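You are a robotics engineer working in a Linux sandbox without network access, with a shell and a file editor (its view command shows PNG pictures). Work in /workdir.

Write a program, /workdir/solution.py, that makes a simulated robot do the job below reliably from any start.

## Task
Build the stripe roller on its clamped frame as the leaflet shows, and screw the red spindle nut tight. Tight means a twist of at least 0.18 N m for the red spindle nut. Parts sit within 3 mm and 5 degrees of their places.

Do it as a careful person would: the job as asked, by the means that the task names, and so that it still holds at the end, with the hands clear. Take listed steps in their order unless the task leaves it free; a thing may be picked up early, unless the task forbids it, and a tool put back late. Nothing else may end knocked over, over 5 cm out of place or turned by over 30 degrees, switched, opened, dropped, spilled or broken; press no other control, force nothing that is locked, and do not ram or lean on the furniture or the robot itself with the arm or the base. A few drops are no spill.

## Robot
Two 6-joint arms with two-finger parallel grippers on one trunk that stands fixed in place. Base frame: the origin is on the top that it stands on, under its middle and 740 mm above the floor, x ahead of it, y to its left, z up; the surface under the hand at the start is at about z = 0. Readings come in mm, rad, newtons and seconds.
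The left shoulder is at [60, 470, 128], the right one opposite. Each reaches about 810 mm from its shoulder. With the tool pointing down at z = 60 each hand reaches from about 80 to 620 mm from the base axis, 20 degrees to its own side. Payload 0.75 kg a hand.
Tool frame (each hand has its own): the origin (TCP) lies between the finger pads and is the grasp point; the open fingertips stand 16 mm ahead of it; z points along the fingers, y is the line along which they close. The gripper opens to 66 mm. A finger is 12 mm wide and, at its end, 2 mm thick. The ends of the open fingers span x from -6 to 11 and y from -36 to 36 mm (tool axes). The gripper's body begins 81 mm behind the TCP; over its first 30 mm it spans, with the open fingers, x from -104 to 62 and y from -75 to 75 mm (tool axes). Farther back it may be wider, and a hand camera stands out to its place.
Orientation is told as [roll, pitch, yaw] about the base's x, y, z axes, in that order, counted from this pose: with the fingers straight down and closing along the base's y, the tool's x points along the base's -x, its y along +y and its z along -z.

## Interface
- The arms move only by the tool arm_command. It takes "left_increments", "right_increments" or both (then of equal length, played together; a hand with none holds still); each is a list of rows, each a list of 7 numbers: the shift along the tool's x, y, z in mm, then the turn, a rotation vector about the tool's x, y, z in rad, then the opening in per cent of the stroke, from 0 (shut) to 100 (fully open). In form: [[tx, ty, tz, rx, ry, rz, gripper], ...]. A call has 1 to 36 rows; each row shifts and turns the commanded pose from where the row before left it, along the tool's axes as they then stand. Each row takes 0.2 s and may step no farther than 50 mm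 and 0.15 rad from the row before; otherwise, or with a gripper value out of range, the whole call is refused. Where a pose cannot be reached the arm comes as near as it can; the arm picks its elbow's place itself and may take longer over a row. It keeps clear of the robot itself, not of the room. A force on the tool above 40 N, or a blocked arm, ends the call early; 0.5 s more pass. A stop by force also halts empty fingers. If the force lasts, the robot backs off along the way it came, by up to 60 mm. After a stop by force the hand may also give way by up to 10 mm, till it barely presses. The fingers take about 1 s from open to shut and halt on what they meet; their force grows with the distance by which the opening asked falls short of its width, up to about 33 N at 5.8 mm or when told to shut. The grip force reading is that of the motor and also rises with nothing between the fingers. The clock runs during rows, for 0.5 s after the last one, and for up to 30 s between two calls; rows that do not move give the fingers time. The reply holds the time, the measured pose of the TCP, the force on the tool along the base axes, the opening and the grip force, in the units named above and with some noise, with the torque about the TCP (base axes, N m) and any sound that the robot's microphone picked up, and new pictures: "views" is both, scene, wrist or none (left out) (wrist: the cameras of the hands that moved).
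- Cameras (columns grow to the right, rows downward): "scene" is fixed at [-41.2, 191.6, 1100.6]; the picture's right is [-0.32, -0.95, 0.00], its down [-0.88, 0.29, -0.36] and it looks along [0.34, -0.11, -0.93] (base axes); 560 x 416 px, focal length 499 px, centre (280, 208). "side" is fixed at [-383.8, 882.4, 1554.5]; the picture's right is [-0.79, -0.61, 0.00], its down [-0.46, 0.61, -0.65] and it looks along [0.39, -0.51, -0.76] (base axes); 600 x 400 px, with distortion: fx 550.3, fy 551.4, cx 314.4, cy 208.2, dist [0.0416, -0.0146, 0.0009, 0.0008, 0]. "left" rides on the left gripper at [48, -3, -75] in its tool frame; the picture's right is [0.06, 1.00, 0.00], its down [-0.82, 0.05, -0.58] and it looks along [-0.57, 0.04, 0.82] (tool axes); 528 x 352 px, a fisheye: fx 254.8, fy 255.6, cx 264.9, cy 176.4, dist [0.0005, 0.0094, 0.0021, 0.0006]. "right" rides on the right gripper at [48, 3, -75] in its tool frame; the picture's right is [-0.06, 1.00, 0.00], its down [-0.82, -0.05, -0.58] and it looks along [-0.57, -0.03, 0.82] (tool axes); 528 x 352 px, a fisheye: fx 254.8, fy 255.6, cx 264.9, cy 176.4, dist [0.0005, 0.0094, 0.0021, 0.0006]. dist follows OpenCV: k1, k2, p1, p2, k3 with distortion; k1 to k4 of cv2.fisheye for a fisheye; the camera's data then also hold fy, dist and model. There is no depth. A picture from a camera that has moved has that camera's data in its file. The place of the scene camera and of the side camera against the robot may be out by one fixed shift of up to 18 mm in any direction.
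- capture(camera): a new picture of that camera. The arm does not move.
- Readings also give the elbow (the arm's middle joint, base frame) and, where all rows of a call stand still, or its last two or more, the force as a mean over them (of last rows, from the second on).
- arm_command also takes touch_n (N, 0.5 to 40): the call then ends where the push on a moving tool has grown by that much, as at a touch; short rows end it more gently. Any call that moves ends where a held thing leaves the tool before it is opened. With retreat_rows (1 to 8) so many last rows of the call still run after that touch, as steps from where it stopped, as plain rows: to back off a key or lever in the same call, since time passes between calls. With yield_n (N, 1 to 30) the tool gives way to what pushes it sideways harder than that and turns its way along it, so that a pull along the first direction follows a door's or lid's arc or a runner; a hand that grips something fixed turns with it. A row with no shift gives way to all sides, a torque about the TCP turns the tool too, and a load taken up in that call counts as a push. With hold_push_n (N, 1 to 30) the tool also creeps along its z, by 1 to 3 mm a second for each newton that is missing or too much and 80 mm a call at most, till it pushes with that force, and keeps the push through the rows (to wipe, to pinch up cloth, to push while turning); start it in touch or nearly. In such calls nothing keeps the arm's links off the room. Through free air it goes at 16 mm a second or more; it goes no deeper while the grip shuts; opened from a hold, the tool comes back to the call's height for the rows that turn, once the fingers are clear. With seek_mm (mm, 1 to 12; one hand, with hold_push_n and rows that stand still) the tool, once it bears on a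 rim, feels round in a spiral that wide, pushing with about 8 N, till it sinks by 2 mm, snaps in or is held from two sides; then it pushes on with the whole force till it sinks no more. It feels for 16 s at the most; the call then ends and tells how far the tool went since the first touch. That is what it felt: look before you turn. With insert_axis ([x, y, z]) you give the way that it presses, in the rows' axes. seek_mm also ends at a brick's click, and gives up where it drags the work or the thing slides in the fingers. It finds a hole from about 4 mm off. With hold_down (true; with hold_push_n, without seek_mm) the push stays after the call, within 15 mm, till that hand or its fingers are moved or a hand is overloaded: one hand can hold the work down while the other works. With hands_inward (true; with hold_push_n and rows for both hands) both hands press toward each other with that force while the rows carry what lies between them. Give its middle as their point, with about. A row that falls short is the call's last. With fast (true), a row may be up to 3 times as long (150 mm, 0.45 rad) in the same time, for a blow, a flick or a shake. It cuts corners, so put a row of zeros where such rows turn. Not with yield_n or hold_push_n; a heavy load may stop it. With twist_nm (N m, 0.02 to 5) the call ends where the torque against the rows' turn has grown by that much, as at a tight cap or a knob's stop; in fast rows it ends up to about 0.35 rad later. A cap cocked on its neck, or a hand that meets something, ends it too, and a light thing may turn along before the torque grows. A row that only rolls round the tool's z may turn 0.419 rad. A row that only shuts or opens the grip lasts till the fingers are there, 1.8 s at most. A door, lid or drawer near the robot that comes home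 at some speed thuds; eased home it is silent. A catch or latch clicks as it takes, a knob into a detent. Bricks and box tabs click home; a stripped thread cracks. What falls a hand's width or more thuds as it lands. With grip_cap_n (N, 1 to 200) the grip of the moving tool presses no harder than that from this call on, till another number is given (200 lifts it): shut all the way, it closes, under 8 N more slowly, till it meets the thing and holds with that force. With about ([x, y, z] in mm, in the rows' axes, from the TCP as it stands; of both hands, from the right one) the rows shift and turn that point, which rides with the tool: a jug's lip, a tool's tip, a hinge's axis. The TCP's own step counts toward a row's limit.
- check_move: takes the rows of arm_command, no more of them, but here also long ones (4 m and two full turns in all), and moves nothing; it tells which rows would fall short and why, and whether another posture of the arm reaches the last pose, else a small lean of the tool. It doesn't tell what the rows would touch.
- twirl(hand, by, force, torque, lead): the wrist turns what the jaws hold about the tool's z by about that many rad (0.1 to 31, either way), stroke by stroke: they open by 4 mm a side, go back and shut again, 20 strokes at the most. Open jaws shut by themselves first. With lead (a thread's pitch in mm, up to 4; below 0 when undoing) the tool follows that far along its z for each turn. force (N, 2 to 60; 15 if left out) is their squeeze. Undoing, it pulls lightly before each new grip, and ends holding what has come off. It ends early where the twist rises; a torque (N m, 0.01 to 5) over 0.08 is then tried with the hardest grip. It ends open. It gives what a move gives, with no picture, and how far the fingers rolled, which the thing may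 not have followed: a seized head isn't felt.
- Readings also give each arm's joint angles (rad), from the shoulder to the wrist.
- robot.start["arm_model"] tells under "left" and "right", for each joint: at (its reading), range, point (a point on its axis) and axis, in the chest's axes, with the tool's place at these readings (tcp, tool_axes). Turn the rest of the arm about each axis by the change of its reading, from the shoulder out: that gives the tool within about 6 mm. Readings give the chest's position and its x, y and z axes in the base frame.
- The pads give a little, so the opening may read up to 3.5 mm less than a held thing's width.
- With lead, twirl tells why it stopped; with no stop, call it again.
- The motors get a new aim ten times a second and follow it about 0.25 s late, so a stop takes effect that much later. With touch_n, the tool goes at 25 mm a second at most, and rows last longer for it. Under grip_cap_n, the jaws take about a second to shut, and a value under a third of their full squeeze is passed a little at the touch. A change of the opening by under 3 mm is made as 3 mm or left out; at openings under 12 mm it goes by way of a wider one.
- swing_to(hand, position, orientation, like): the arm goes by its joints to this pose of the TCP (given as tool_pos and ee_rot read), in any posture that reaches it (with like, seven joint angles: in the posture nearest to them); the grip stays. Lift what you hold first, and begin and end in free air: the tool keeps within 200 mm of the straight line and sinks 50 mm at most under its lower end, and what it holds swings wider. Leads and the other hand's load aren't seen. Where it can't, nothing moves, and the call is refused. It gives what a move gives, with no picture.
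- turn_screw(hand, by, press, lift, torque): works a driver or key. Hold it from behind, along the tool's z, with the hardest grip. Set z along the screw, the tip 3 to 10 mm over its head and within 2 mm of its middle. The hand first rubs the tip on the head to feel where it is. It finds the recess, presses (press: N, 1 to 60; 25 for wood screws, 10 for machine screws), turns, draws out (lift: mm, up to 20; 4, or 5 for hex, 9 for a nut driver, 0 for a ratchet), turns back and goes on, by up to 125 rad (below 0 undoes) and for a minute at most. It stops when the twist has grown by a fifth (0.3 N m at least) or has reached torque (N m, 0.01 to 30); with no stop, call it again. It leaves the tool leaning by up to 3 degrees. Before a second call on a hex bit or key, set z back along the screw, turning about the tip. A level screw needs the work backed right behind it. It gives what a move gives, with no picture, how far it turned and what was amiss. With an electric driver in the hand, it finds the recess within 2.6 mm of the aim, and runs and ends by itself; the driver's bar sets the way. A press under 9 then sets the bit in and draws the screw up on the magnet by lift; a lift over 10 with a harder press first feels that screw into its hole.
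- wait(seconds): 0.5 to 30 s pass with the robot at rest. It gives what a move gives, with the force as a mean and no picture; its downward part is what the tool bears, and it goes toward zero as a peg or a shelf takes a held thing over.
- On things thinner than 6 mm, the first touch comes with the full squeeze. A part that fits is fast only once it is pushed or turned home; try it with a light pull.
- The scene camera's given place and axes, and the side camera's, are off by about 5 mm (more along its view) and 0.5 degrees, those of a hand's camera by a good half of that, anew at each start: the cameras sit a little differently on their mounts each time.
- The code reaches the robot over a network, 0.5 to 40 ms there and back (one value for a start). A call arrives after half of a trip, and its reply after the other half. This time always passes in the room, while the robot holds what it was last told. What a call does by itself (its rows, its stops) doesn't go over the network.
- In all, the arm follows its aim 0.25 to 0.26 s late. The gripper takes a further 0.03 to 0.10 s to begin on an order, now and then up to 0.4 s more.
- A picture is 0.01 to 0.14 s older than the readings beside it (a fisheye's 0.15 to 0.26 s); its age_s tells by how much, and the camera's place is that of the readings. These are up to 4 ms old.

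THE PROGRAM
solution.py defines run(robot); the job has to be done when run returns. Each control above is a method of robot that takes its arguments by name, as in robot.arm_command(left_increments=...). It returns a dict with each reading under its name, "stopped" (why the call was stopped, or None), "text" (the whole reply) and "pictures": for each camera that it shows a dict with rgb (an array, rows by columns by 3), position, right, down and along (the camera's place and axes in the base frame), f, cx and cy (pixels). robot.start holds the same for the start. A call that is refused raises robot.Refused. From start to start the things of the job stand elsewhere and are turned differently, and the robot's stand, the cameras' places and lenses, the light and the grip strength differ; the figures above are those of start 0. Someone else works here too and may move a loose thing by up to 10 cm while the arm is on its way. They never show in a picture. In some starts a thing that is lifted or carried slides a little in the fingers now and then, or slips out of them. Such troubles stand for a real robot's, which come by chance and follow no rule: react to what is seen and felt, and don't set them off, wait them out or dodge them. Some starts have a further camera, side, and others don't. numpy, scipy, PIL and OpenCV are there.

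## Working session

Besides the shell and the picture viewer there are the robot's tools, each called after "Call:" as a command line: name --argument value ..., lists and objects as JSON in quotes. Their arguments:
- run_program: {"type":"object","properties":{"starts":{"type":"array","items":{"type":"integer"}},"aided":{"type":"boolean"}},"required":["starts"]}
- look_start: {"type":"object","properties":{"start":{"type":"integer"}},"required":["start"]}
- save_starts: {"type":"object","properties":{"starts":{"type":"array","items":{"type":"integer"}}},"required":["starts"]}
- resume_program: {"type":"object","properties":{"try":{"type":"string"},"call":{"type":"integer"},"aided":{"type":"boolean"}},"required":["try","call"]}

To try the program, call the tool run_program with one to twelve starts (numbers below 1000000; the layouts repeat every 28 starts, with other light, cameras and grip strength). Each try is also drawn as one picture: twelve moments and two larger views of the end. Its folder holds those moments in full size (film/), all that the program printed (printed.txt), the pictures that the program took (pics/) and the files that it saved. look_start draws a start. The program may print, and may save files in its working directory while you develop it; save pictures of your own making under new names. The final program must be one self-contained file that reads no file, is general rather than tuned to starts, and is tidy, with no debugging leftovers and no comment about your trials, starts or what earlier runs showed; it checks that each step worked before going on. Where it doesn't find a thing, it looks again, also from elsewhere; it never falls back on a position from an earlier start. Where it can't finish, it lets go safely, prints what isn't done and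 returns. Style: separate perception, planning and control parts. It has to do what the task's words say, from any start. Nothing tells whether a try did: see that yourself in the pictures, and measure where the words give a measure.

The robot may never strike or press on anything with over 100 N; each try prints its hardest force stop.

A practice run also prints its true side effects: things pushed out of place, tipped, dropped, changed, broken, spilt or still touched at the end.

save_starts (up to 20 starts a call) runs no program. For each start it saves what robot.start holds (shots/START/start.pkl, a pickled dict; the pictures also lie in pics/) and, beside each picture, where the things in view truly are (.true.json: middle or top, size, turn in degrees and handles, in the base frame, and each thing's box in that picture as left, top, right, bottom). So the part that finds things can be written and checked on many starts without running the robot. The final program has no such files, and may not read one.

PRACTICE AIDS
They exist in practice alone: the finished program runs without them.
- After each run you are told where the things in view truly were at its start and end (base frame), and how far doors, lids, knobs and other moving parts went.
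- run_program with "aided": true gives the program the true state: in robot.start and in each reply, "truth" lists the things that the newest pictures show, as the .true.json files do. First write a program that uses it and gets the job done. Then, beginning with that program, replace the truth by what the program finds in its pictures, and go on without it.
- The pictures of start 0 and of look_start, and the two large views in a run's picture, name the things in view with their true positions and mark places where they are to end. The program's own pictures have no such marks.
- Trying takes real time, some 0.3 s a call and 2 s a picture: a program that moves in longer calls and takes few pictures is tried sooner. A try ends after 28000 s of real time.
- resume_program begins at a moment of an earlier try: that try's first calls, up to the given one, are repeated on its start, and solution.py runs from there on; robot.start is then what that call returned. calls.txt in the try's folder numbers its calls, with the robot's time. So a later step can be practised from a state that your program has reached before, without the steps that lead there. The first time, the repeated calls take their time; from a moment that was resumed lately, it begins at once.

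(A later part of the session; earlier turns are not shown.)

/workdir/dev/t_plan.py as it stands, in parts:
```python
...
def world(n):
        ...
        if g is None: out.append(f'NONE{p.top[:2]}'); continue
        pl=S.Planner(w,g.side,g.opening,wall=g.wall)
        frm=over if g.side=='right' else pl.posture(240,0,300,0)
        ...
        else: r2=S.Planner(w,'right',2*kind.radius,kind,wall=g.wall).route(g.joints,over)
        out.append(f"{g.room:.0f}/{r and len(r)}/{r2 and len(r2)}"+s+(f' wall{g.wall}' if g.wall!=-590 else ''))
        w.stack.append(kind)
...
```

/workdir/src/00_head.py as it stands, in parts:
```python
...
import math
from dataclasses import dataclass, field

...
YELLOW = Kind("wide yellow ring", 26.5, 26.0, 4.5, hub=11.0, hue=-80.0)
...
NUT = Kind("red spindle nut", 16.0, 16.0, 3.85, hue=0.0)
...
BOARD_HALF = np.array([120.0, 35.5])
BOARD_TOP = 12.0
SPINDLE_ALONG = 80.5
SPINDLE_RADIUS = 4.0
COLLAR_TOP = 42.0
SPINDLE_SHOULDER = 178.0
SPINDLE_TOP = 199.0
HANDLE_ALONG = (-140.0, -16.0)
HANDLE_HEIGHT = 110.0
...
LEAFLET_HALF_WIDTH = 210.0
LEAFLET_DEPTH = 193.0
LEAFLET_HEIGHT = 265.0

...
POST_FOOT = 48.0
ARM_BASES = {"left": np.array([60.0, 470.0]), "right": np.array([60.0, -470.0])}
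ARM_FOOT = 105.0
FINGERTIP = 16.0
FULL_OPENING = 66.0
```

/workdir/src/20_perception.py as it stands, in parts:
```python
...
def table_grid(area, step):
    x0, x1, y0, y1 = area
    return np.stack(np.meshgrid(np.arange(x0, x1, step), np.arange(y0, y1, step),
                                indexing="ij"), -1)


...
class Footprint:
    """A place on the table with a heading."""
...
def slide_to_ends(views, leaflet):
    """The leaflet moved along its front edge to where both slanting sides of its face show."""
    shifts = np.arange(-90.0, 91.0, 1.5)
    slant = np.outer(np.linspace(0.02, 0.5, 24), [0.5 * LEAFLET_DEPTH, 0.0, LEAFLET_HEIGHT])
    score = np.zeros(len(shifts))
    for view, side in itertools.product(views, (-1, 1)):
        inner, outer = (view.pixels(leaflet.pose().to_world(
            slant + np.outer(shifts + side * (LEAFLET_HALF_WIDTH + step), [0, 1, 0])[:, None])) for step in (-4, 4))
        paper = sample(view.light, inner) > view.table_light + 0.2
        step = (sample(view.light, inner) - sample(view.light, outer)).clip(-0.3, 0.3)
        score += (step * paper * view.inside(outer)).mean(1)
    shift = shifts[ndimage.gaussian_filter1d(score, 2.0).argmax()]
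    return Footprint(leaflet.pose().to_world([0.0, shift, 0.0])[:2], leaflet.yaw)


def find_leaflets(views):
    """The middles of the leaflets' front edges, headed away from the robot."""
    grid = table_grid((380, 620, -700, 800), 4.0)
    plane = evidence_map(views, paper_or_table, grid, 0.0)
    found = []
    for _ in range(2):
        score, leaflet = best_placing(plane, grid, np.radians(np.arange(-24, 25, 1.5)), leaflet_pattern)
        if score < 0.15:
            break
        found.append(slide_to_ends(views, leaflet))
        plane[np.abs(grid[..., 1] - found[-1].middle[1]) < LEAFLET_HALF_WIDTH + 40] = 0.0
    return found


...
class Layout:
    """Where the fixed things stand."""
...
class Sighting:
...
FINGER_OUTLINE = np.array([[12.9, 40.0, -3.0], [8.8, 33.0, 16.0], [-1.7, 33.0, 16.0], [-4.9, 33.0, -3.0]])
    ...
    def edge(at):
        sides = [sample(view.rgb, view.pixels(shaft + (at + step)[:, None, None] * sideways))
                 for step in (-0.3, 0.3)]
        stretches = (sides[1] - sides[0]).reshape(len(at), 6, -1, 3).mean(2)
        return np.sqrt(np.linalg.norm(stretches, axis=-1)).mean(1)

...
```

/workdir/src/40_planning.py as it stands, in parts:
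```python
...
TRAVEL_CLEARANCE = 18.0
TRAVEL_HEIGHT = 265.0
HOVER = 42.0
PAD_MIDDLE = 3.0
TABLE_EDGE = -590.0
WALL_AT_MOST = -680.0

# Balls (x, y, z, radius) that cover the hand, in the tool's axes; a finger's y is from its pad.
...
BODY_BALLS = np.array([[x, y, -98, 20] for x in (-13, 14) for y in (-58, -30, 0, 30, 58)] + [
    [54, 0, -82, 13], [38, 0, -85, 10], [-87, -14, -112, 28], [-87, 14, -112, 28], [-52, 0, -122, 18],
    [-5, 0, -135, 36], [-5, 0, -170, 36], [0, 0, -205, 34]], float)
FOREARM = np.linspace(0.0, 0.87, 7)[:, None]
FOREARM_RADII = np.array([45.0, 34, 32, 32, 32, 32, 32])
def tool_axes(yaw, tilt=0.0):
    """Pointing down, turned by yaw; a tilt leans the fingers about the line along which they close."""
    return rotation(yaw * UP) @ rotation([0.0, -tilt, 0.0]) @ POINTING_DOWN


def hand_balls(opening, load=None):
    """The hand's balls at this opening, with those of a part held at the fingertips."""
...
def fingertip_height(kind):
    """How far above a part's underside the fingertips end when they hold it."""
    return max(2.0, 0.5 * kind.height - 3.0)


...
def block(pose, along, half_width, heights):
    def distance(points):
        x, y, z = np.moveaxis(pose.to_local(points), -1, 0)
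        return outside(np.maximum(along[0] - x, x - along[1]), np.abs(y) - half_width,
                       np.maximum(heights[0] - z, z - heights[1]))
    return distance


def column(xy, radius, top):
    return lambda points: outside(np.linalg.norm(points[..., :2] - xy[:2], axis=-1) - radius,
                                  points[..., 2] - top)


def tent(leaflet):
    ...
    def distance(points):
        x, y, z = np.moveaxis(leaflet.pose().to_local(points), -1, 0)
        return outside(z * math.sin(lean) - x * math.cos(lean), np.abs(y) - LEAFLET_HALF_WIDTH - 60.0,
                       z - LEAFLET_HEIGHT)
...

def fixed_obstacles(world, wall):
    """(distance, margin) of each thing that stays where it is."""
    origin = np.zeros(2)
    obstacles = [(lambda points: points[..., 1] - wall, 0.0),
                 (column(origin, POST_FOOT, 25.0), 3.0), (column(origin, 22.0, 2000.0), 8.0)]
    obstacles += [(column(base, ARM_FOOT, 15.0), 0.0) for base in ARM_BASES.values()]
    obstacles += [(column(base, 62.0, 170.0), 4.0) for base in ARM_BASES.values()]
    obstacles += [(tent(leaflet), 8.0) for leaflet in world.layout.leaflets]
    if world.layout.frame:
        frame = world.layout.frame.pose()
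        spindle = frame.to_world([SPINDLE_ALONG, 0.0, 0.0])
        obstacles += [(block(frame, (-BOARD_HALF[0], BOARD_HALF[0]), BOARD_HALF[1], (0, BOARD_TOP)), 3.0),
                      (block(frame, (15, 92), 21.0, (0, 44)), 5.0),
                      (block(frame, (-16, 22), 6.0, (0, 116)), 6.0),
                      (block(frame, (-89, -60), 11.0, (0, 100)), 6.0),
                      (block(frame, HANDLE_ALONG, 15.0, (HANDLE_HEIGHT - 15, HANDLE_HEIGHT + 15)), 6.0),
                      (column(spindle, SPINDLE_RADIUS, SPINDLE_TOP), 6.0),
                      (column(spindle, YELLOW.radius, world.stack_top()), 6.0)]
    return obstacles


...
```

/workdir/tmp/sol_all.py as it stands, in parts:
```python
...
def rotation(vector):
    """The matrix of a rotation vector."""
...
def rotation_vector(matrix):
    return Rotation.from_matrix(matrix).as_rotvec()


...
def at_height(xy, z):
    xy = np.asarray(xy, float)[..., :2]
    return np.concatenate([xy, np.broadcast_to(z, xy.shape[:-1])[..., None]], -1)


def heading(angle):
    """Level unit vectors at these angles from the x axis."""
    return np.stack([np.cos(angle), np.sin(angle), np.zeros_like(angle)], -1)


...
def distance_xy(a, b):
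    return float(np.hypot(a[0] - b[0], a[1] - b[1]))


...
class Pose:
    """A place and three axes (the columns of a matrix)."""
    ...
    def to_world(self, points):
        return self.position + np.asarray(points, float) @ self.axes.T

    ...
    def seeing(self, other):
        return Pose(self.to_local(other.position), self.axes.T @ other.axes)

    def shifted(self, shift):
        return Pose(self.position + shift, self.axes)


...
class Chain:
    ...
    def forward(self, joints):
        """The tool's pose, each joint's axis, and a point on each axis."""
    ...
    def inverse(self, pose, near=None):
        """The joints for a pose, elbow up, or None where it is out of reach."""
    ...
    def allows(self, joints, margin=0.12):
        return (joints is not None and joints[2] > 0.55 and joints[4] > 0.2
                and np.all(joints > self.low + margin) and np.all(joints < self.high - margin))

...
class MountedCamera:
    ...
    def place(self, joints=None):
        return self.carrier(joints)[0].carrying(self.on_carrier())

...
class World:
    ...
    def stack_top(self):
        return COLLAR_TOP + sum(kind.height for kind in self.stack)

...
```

View /workdir/tmp/m.png

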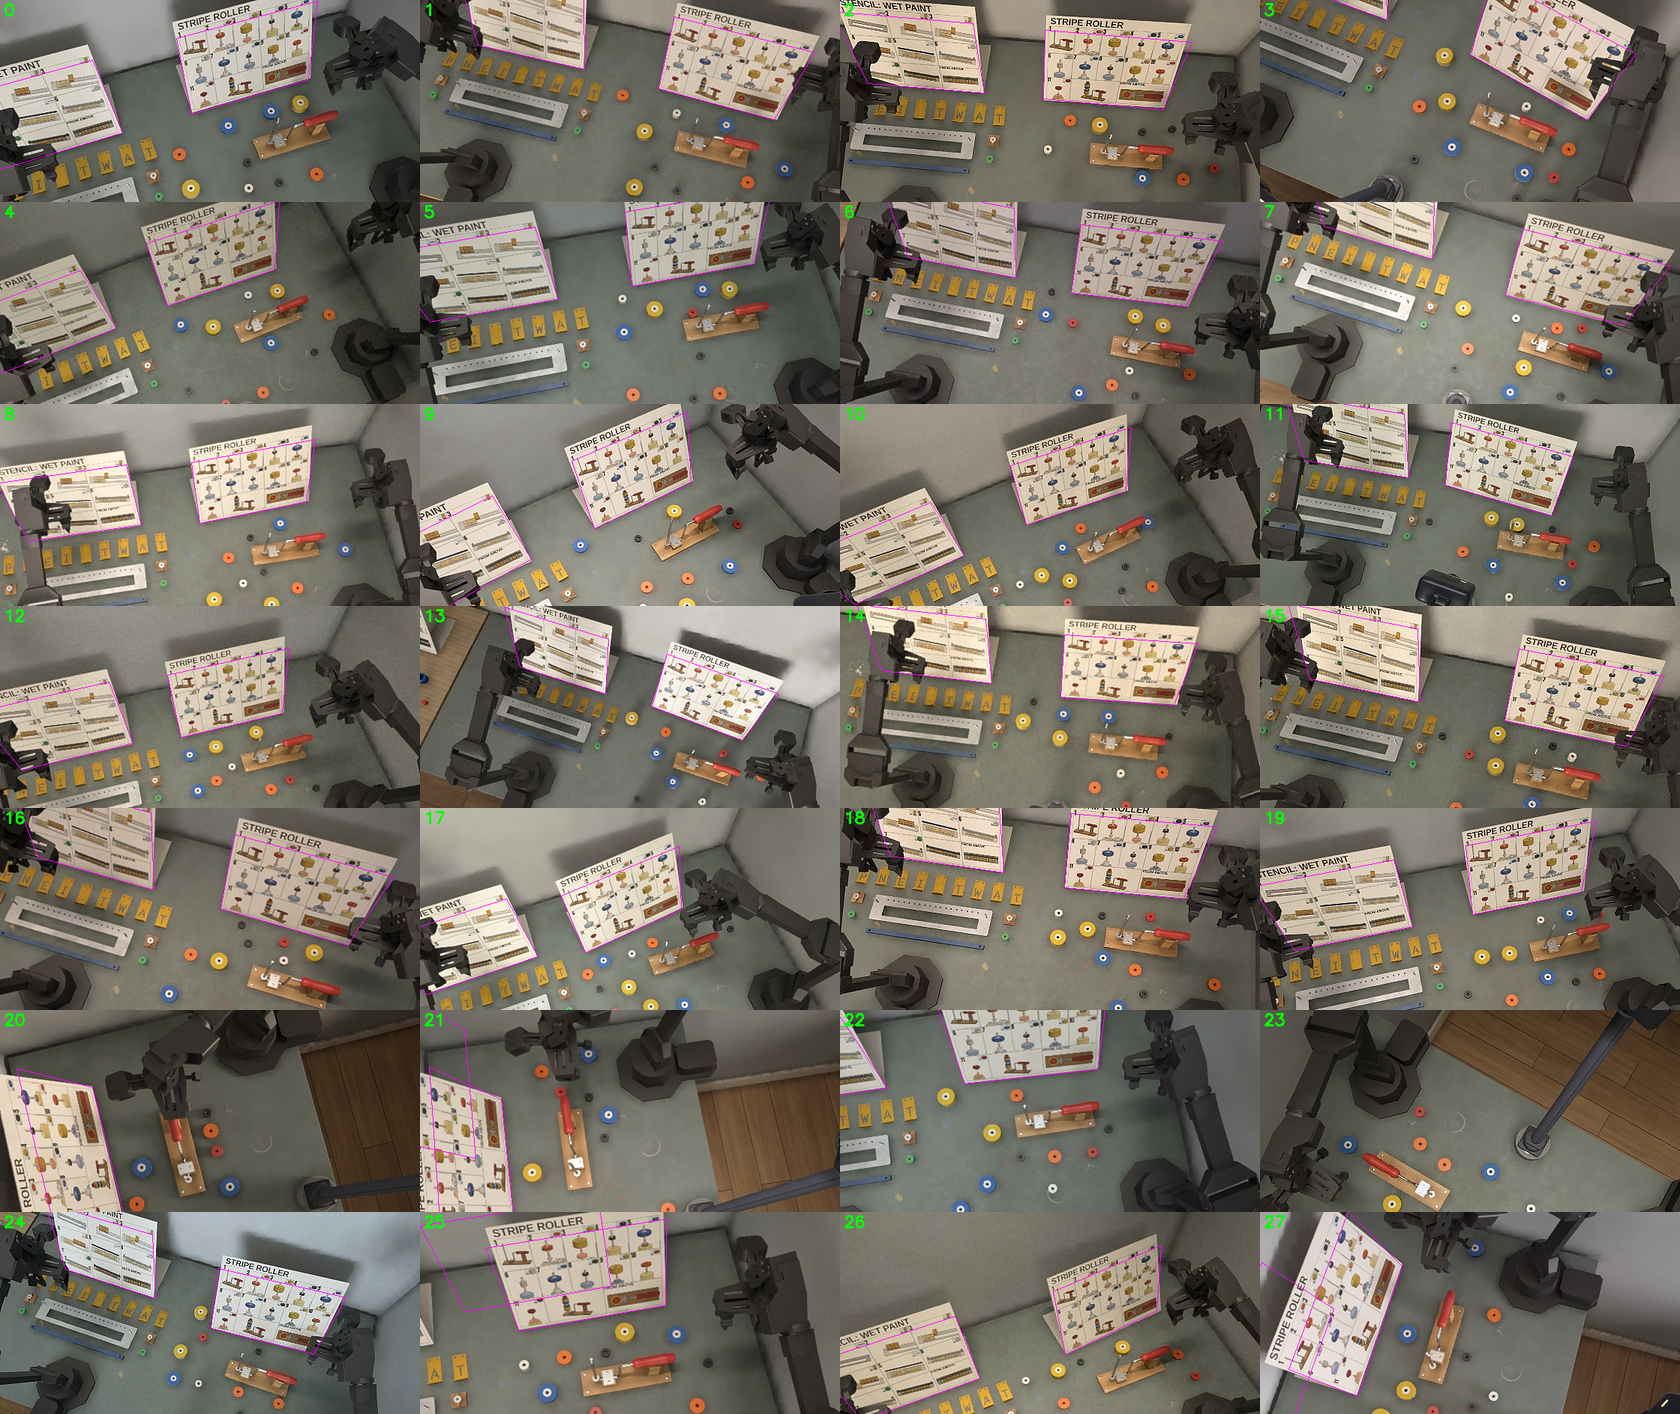

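```bash
cd /workdir; python3 - <<'E'
p='src/00_head.py'; s=open(p).read()
s=s.replace('LEAFLET_DEPTH = 193.0','LEAFLET_DEPTH = 227.0').replace('LEAFLET_HEIGHT = 265.0','LEAFLET_HEIGHT = 312.0').replace('HANDLE_ALONG = (-140.0, -16.0)','HANDLE_ALONG = (-130.0, -16.0)')
open(p,'w').write(s)
p='src/20_perception.py'; s=open(p).read()
s=s.replace('''        found.append(slide_to_ends(views, leaflet))
        plane[np.abs(grid[..., 1] - found[-1].middle[1]) < LEAFLET_HALF_WIDTH + 40] = 0.0
''','''        leaflet = slide_to_ends(views, leaflet)
        if all(abs(leaflet.middle[1] - other.middle[1]) > 2 * LEAFLET_HALF_WIDTH for other in found):
            found.append(leaflet)
        plane[np.abs(grid[..., 1] - leaflet.middle[1]) < LEAFLET_HALF_WIDTH + 40] = 0.0
''').replace('np.linspace(0.02, 0.5, 24)','np.linspace(0.02, 0.45, 24)')
open(p,'w').write(s)
p='src/40_planning.py'; s=open(p).read()
s=s[:s.index('def fixed_obstacles')].replace('LEAFLET_HALF_WIDTH - 60.0','LEAFLET_HALF_WIDTH - 6.0').replace('WALL_AT_MOST = -680.0\n','')
s+='''def fixed_obstacles(world, stack_top):
    """(distance, margin) of each thing that stays where it is. The first is the table's side edge."""
    origin = np.zeros(2)
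    obstacles = [(lambda points: points[..., 1] - TABLE_EDGE, 0.0),
                 (column(origin, POST_FOOT, 25.0), 3.0), (column(origin, 22.0, 2000.0), 8.0)]
    obstacles += [(column(base, ARM_FOOT, 15.0), 0.0) for base in ARM_BASES.values()]
    obstacles += [(column(base, 62.0, 170.0), 4.0) for base in ARM_BASES.values()]
    obstacles += [(tent(leaflet), 10.0) for leaflet in world.layout.leaflets]
    if world.layout.frame:
        frame = world.layout.frame.pose()
        spindle = frame.to_world([SPINDLE_ALONG, 0.0, 0.0])
        obstacles += [(block(frame, (-BOARD_HALF[0], BOARD_HALF[0]), BOARD_HALF[1], (0, BOARD_TOP)), 3.0),
                      (block(frame, (33, 65), 21.0, (0, 38)), 5.0),
                      (block(frame, (15, 92), 11.0, (0, 44)), 5.0),
                      (block(frame, (-16, 22), 6.0, (0, 116)), 6.0),
                      (block(frame, (-89, -60), 11.0, (0, 100)), 6.0),
                      (block(frame, HANDLE_ALONG, 15.0, (HANDLE_HEIGHT - 15, HANDLE_HEIGHT + 15)), 6.0),
                      (column(spindle, SPINDLE_RADIUS, SPINDLE_TOP), 6.0),
                      (column(spindle, YELLOW.radius if stack_top > COLLAR_TOP else 0.0, stack_top), 6.0)]
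    return obstacles


class Planner:
    """Finds ways for one arm, in true joint angles, past the things that are known."""

    def __init__(self, world, side, opening=FULL_OPENING, load=None, target=None, stack_top=None):
        self.chain, self.base = world.arms[side].chain, ARM_BASES[side]
        self.inward = -np.sign(self.base[1])
        self.balls = hand_balls(opening, load)
        self.obstacles = fixed_obstacles(world, stack_top or world.stack_top()) + [
            (column(part.top, part.kind.radius, part.top[2]), 2.0) for part in world.parts if part is not target]

    def clearances(self, postures):
        """For each posture, the room left to each obstacle; last, that to the table."""
        centres = []
        for joints in postures:
            tool, _, points = self.chain.forward(joints)
            forearm = points[2] + FOREARM * (points[4] - points[2])
            centres.append(np.vstack([tool.to_world(self.balls[:, :3]), forearm]))
        centres, radii = np.array(centres), np.r_[self.balls[:, 3], FOREARM_RADII]
        rooms = [distance(centres) - margin for distance, margin in self.obstacles] + [centres[..., 2]]
        return (np.array(rooms) - radii).min(-1).T

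    def reach(self, pose, near=None):
        joints = self.chain.inverse(pose, near)
        return joints if self.chain.allows(joints) else None

    def posture(self, radius, bearing, height, roll, tilt=0.0):
        """The joints that put the tool at this radius and bearing (toward the other arm) from the base."""
        yaw = self.inward * bearing
        axes = tool_axes(yaw, tilt) @ rotation(roll * UP)
        return self.reach(Pose(at_height(self.base + radius * heading(yaw)[:2], height), axes))

    def _sweep(self, start, end):
        """Postures close together from start to end, and the length and the turn of each step."""
        shift = self.chain.pose(end).position - self.chain.pose(start).position
        count = math.ceil(max(np.linalg.norm(shift) / 8.0, np.abs(end - start).max() / 0.06, 1.0))
        postures = np.linspace(start, end, count + 1)
        return postures, self.clearances(postures)

    def passable(self, start, end):
        """Whether the way comes no nearer to anything than is safe, or than its own ends are."""
        rooms = self._sweep(start, end)[1]
        return bool(np.all(rooms >= np.minimum(np.minimum(rooms[0], rooms[-1]), TRAVEL_CLEARANCE) - 1.5))

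    def paced(self, start, end):
        """The postures of the rows from start to end; they are shorter where there is little room."""
        postures, rooms = self._sweep(start, end)
        poses = [self.chain.pose(joints) for joints in postures]
        moves = [a.seeing(b) for a, b in zip(poses, poses[1:])]
        rows = [max(np.linalg.norm(move.position) / 30.0, np.linalg.norm(rotation_vector(move.axes)) / 0.125)
                for move in moves]
        pace = np.interp(rooms[1:, 1:].min(1), (0.0, 30.0), (0.35, 1.0))
        elapsed = np.r_[0.0, np.cumsum(rows / pace + 1e-6)]
        ticks = np.linspace(0.0, elapsed[-1], math.ceil(elapsed[-1]) + 1)[1:]
        return start + np.interp(ticks, elapsed, np.linspace(0, 1, len(postures)))[:, None] * (end - start)

    def _ways_out(self, joints, scatter):
        """Postures above this one: straight up, toward the open middle, and so many at random."""
        pose = self.chain.pose(joints)
        outward = pose.position[:2] - self.base
        radius, bearing = np.linalg.norm(outward), self.inward * math.atan2(outward[1], outward[0])
        yield from (self.reach(pose.shifted(rise * UP), joints) for rise in (30.0, 90.0, 180.0))
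        for height in (110.0, 190.0, TRAVEL_HEIGHT):
            if height > pose.position[2] - 30:
                yield self.posture(np.clip(radius, 250, 430), max(bearing, 0.0), height, joints[5])
        yield self.posture(270.0, max(bearing, 0.2), TRAVEL_HEIGHT + 20, joints[5])
        yield self.posture(300.0, 0.7, TRAVEL_HEIGHT + 20, joints[5])
        chance = np.random.default_rng(scatter)
        for _ in range(scatter):
            shift = at_height(chance.normal(0, 45, 2), chance.uniform(0, max(40.0, 260 - pose.position[2])))
            yield self.reach(Pose(pose.position + shift, rotation(chance.normal(0, 0.15, 3)) @ pose.axes), joints)

    def route(self, start, end):
        """A short passable chain of postures from start to end, or None."""
        if self.passable(start, end):
            return [start, end]
        for scatter in (0, 25, 60):
            stops = [joints for ends in (start, end) for joints in self._ways_out(ends, scatter) if joints is not None]
            way = self._shortest(start, end, stops)
            if way:
                return way
        return None

    def _shortest(self, start, end, stops):
        stops = np.array([start, end] + stops)
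        rooms = self.clearances(stops)
        usable = np.all(rooms >= np.minimum(rooms[:2].min(0) - 1.5, 0.0), 1)
        stops, tightness = stops[usable], np.maximum(TRAVEL_CLEARANCE - rooms[usable].min(1), 0.0)
        places = np.array([np.r_[self.chain.pose(joints).position, 60 * joints] for joints in stops])
        lengths = np.linalg.norm(places[:, None] - places, axis=-1) + 20.0 + 8.0 * tightness
        queue, settled = [(0.0, 0.0, [0])], set()
        while queue:
            _, length, way = heapq.heappop(queue)
            here = way[-1]
            if here in settled or (len(way) > 1 and not self.passable(stops[way[-2]], stops[here])):
                continue
            if here == 1:
                return list(stops[way])
            settled.add(here)
            for onward in set(range(len(stops))) - settled:
                longer = length + lengths[here, onward]
                heapq.heappush(queue, (longer + (onward != 1) * lengths[onward, 1], longer, way + [onward]))
        return None


@dataclass
class Grasp:
    """How one hand takes a part that stands on the table, or sets it down; joints are those above it."""
    side: str
    kind: Kind
    axes: np.ndarray
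    tilt: float
    opening: float
    joints: np.ndarray = None
    room: float = 0.0
    score: float = 0.0

    def pose(self, xy, rise=0.0):
        """The tool's pose for a part at this place, or so much above it."""
        pad = 0.0 if self.kind is NUT else PAD_MIDDLE
        corners = FINGER_OUTLINE[1:3] * [1, 0, 1] @ self.axes.T
        height = fingertip_height(self.kind) * math.cos(self.tilt) - corners[:, 2].min()
        middle = self.axes @ [pad, 0.0, FINGERTIP - 0.5 * self.kind.height]
        return Pose(at_height(xy[:2] - middle[:2], height + rise), self.axes)

    def is_ready_for_spindle(self):
        return self.side == "right" and self.tilt == 0.0


def find_grasp(world, side, kind, xy, tilts, target=None, roll=0.0, stack_top=None):
    """The grasp with the most room, and the least turning from this roll; None if none is in reach."""
    outward = xy[:2] - ARM_BASES[side]
    bearing = math.atan2(outward[1], outward[0])
    planners = {spare: Planner(world, side, min(FULL_OPENING, 2 * kind.radius + spare), None, target, stack_top)
                for spare in (22.0, 10.0)}
    grasps = []
    for tilt, turn in itertools.product(tilts, np.radians(np.arange(-160, 161, 10))):
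        grasp = Grasp(side, kind, tool_axes(bearing - turn, tilt), tilt, 0.0)
        low = planners[22.0].reach(grasp.pose(xy))
        high = None if low is None else planners[22.0].reach(grasp.pose(xy, HOVER), low)
        if high is None:
            continue
        body = grasp.pose(xy).to_world(BODY_BALLS[:, :3])[:, 2] - BODY_BALLS[:, 3]
        for spare, planner in planners.items():
            rooms = planner.clearances(np.linspace(low, high, 4)).min(0)
            room = min(rooms[1:-1].min(), body.min() - 12.0, 0.08 * rooms[0] if rooms[0] < 0 else np.inf)
            score = min(room, 14.0) + 4 * min(room, 0.0) + 0.6 * spare - 1.5 * abs(high[5] - roll) - 15 * abs(tilt)
            grasps.append(replace(grasp, opening=min(FULL_OPENING, 2 * kind.radius + spare),
                                  joints=high, room=room, score=score + 30 * (room > 0)))
    return max(grasps, key=lambda grasp: grasp.score, default=None)


UPRIGHT = (0.0,)
LEANING = (-0.7, -0.55, -0.4, -0.2, 0.2, 0.4, 0.55, 0.7)
TIGHTEST_ROOM = -5.0


def choose_grasp(world, part, roll=0.0, stack_top=None):
    """The right hand upright if there is room; else any grasp that can bring the part to a better place."""
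    tight = []
    for side, tilts in (("right", UPRIGHT), ("left", UPRIGHT), ("right", LEANING), ("left", LEANING)):
        if distance_xy(part.top, ARM_BASES[side]) < 600 + 170 * max(tilts):
            grasp = find_grasp(world, side, part.kind, part.top, tilts, part, roll, stack_top)
            if grasp and grasp.room > 2.0:
                return grasp
            if grasp and grasp.room > TIGHTEST_ROOM:
                tight.append(grasp)
    return max(tight, key=lambda grasp: grasp.room, default=None)


def find_free_spot(world, grasp, near, is_bare):
    """A bare place where this hand can set its part down and the right hand can take it upright."""
    spots = table_grid((130, 400, -500, 130), 20.0).reshape(-1, 2)
    things = Planner(world, "right").obstacles
    room = np.min([distance(at_height(spots, height)) for distance, _ in things for height in (10.0, 100.0)], 0)
    room -= grasp.kind.radius
    costs = 0.1 * np.linalg.norm(spots - near[:2], axis=-1) - np.minimum(room, 55.0)
    for side in ("right", grasp.side):
        costs += np.maximum(np.abs(np.linalg.norm(spots - ARM_BASES[side], axis=-1) - 380.0) - 130.0, 0.0)
    for index in [i for i in np.argsort(costs) if room[i] > 12.0 and is_bare(spots[i])][:25]:
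        upright = find_grasp(world, "right", grasp.kind, spots[index], UPRIGHT, stack_top=SPINDLE_SHOULDER)
        if upright and upright.room > 8.0:
            setting = find_grasp(world, grasp.side, grasp.kind, spots[index], (grasp.tilt,), roll=grasp.joints[5])
            if setting and setting.room > 8.0:
                return spots[index], setting
    return None
'''
s=s.replace('''        """Postures close together from start to end, and the length and the turn of each step."""''','''        """Postures close together from start to end, with their clearances."""''')
open(p,'w').write(s)
p='src/00_head.py'; s=open(p).read(); s=s.replace('import dataclass, field','import dataclass, field, replace'); open(p,'w').write(s)
p='dev/t_plan.py'; s=open(p).read()
s=s.replace("    T={}\n","""    f=w.layout.frame; sp=f.pose().to_world([S.SPINDLE_ALONG,0,0])[:2]; d=np.round((sp-25)/50)*50+25-sp
    w.layout=S.Layout(S.Footprint(f.middle+d,np.pi/2),[S.Footprint(l.middle+d,l.yaw) for l in w.layout.leaflets])
    T={}
""").replace(",wall=g.wall","").replace("+(f' wall{g.wall}' if g.wall!=-590 else '')","")
open(p,'w').write(s)
E
(timeout 550 python3 dev/t_plan.py 0 14 > tmp/p1.txt 2>&1 &) ; timeout 550 python3 dev/t_plan.py 14 28 > tmp/p2.txt 2>&1; sleep 15; cat tmp/p1.txt tmp/p2.txt | sed 's/ *\. */ /g; s/\[ */[/g; s/->[^|]*//g'
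```

```text
0 8s 33/3/3 | 14/4/4 | 27/3/4 | 3/2/3 | 39/4/4 | 15/3/3 | 4/3/3 | 61/2/2 L t0 0 [264 147 ]| 60/2/2 L t0 0 [384 147 ]| 15/3/3
1 9s 11/4/5 | 62/2/3 | 63/4/4 | 10/3/3 | 19/3/3 | 26/3/4 | 28/3/4 | 26/4/4 | 30/2/2 L t0 0 [443 83 ]| 31/2/2 R t-0 2 [154 -359 ]
2 16s 20/3/3 | 22/4/4 | 18/4/4 | 37/3/3 | 50/2/2 L t0 0 [323 56 ]| 17/3/2 R t-0 4 [254 -261 ]| 13/4/4 | 15/4/4 | 13/2/3 R t0 2 [435 -11 ]| 74/3/3
3 25s 17/3/3 | 47/3/3 | 17/3/3 | 36/3/3 | 2/3/4 R t-0 2 [403 -276 ]| 14/3/4 | 28/2/2 R t-0 2 [130 -351 ]| 16/2/2 R t0 4 [460 20 ]| 15/4/2 R t-0 4 [328 -441 ]| 20/3/3
4 11s 15/4/3 | 26/2/4 | 56/3/2 R t-0 2 [112 -309 ]| 6/4/4 | 19/3/4 | 22/2/2 L t0 0 [384 83 ]| 75/2/2 L t0 0 [158 147 ]| 8/4/4 | 19/3/3 | 2/3/3
5 12s 64/3/3 | 16/4/4 | 12/3/3 | 13/3/4 | 17/2/2 R t0 55 [469 40 ]| 76/2/2 L t0 0 [357 56 ]| 48/4/3 | 24/2/3 | 75/3/3 | 5/3/2 R t0 7 [379 -174 ]
6 12s 17/3/4 | 21/3/3 | 41/3/3 | 38/4/4 | 6/3/3 | 37/2/2 L t0 0 [389 110 ]| 7/2/3 L t0 0 [481 108 ]| 14/4/4 | 17/3/2 R t-0 4 [274 -410 ]| 33/2/3
7 9s 26/3/3 | 19/3/3 | 40/3/3 | 51/4/4 | 20/3/3 | 2/3/4 | 19/3/3 | 57/2/2 L t0 0 [317 84 ]| 3/3/4 R t0 4 [354 -241 ]| 4/4/4
8 12s 47/3/3 | 64/4/4 | 6/3/3 | 14/3/3 | 29/3/4 | 16/3/3 | 17/3/2 R t-0 55 [261 -164 ]| 75/3/4 | 27/3/4 | 17/3/3
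9 8s 18/4/4 | 21/4/4 | 17/4/3 | 66/2/3 | 80/3/3 | 15/2/2 L t0 0 [481 128 ]| 13/3/4 | 15/3/4 | 20/3/4 | 14/3/4
10 15s 21/3/3 | 51/2/3 | 20/3/3 | 16/3/3 | 80/2/2 L t0 0 [320 107 ]| 18/4/2 R t-0 4 [332 -431 ]| 75/3/3 | 19/4/4 | 49/3/2 R t-0 2 [109 -318 ]| 78/4/3
14 10s 47/3/4 | 29/2/3 | 19/4/2 R t-0 4 [332 -361 ]| 15/3/3 | 16/3/4 | 3/2/3 | 24/3/3 L t0 0 [406 132 ]| 66/2/2 L t0 0 [322 157 ]| 8/4/4 | 78/3/3
15 6s 54/3/3 | 28/3/3 | 14/4/4 | 19/3/3 | 13/4/4 | 67/4/4 | 58/2/2 L t0 0 [398 130 ]| 12/2/3 | 26/3/4 | 45/2/3
16 17s 34/2/2 L t0 0 [285 108 ]| 38/2/3 | 28/3/3 | 16/4/4 | 3/3/3 | 76/2/2 L t0 0 [148 132 ]| 14/3/2 R t-0 2 [428 -16 ]| 15/4/4 | 42/3/2 R t-0 2 [81 -319 ]| 8/4/4
17 8s 12/3/3 | 40/3/3 | 14/4/3 | 67/4/4 | 14/3/4 | 14/3/2 L t0 0 [408 71 ]| 17/2/2 L t0 0 [312 119 ]| 61/4/4 | 27/2/2 L t0 0 [378 143 ]| 78/2/2 L t0 0 [208 94 ]
18 9s 20/3/3 | 33/2/4 | 34/3/3 | 76/3/4 | 44/2/2 L t0 0 [383 31 ]| 15/3/2 R t-0 4 [250 -136 ]| 10/3/4 | 17/3/3 | 30/3/3 | 13/3/4
19 6s 75/4/3 | 41/2/3 | 29/3/4 | 14/4/4 | 16/4/3 | 15/3/3 | 75/3/3 | 33/3/3 | 19/3/3 | 14/3/3
20 7s 6/3/4 | 26/2/2 L t0 0 [349 55 ]| 6/3/3 | 15/3/3 | 25/3/3 | 14/3/3 | 66/4/3 | 37/2/2 L t0 0 [486 76 ]| 11/3/4 | 16/4/4
21 13s 14/3/3 | 17/4/3 | 5/4/4 | 14/3/4 | 80/3/3 | 27/3/3 R t-0 2 [242 -544 ]| 13/3/4 | 13/2/2 L t0 0 [472 81 ]| 32/3/3 | 17/4/2 R t-0 4 [343 -434 ]
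22 11s 15/3/4 | 33/3/3 | 15/4/4 | 45/4/4 | 80/3/3 | 33/3/3 | 15/3/2 R t-0 4 [275 -364 ]| 24/2/2 L t0 0 [447 112 ]| 6/4/4 | 15/3/3
23 8s 14/3/4 | 3/3/4 | 25/3/3 | 18/4/4 | 76/2/3 | 36/4/4 | 14/3/3 | 39/2/3 | 12/4/4 | 25/3/2 R t-0 2 [83 -333 ]
24 25s 13/5/5 | 43/2/2 L t0 0 [324 106 ]| 54/3/3 | 42/2/3 | 51/4/4 | 76/3/3 | 10/3/4 R t0 2 [430 -179 ]| 12/3/3 L t-0 4 [507 90 ]| 14/4/2 R t-0 4 [257 -308 ]| 16/2/2 L t0 0 [410 45 ]
25 8s 14/3/4 | 14/4/4 | 16/3/3 | 35/3/3 | 45/2/3 L t0 0 [403 60 ]| 17/4/3 | 6/3/3 | 83/4/4 | 20/3/3 | 12/3/2 R t-0 2 [240 -109 ]
26 15s 42/3/3 | 17/2/3 | 15/4/3 | 64/3/4 | 56/2/2 L t0 0 [436 53 ]| 35/3/2 R t-0 2 [91 -328 ]| 75/4/3 | 16/3/4 | 2/4/2 R t0 2 [327 -499 ]| 36/3/3
27 6s 18/3/3 | 22/3/3 | 13/3/3 | 22/3/3 | 21/4/3 | 54/3/3 | 35/4/4 | 29/2/3 L t0 0 [377 55 ]| 70/2/2 L t0 0 [359 153 ]| 37/3/3
```

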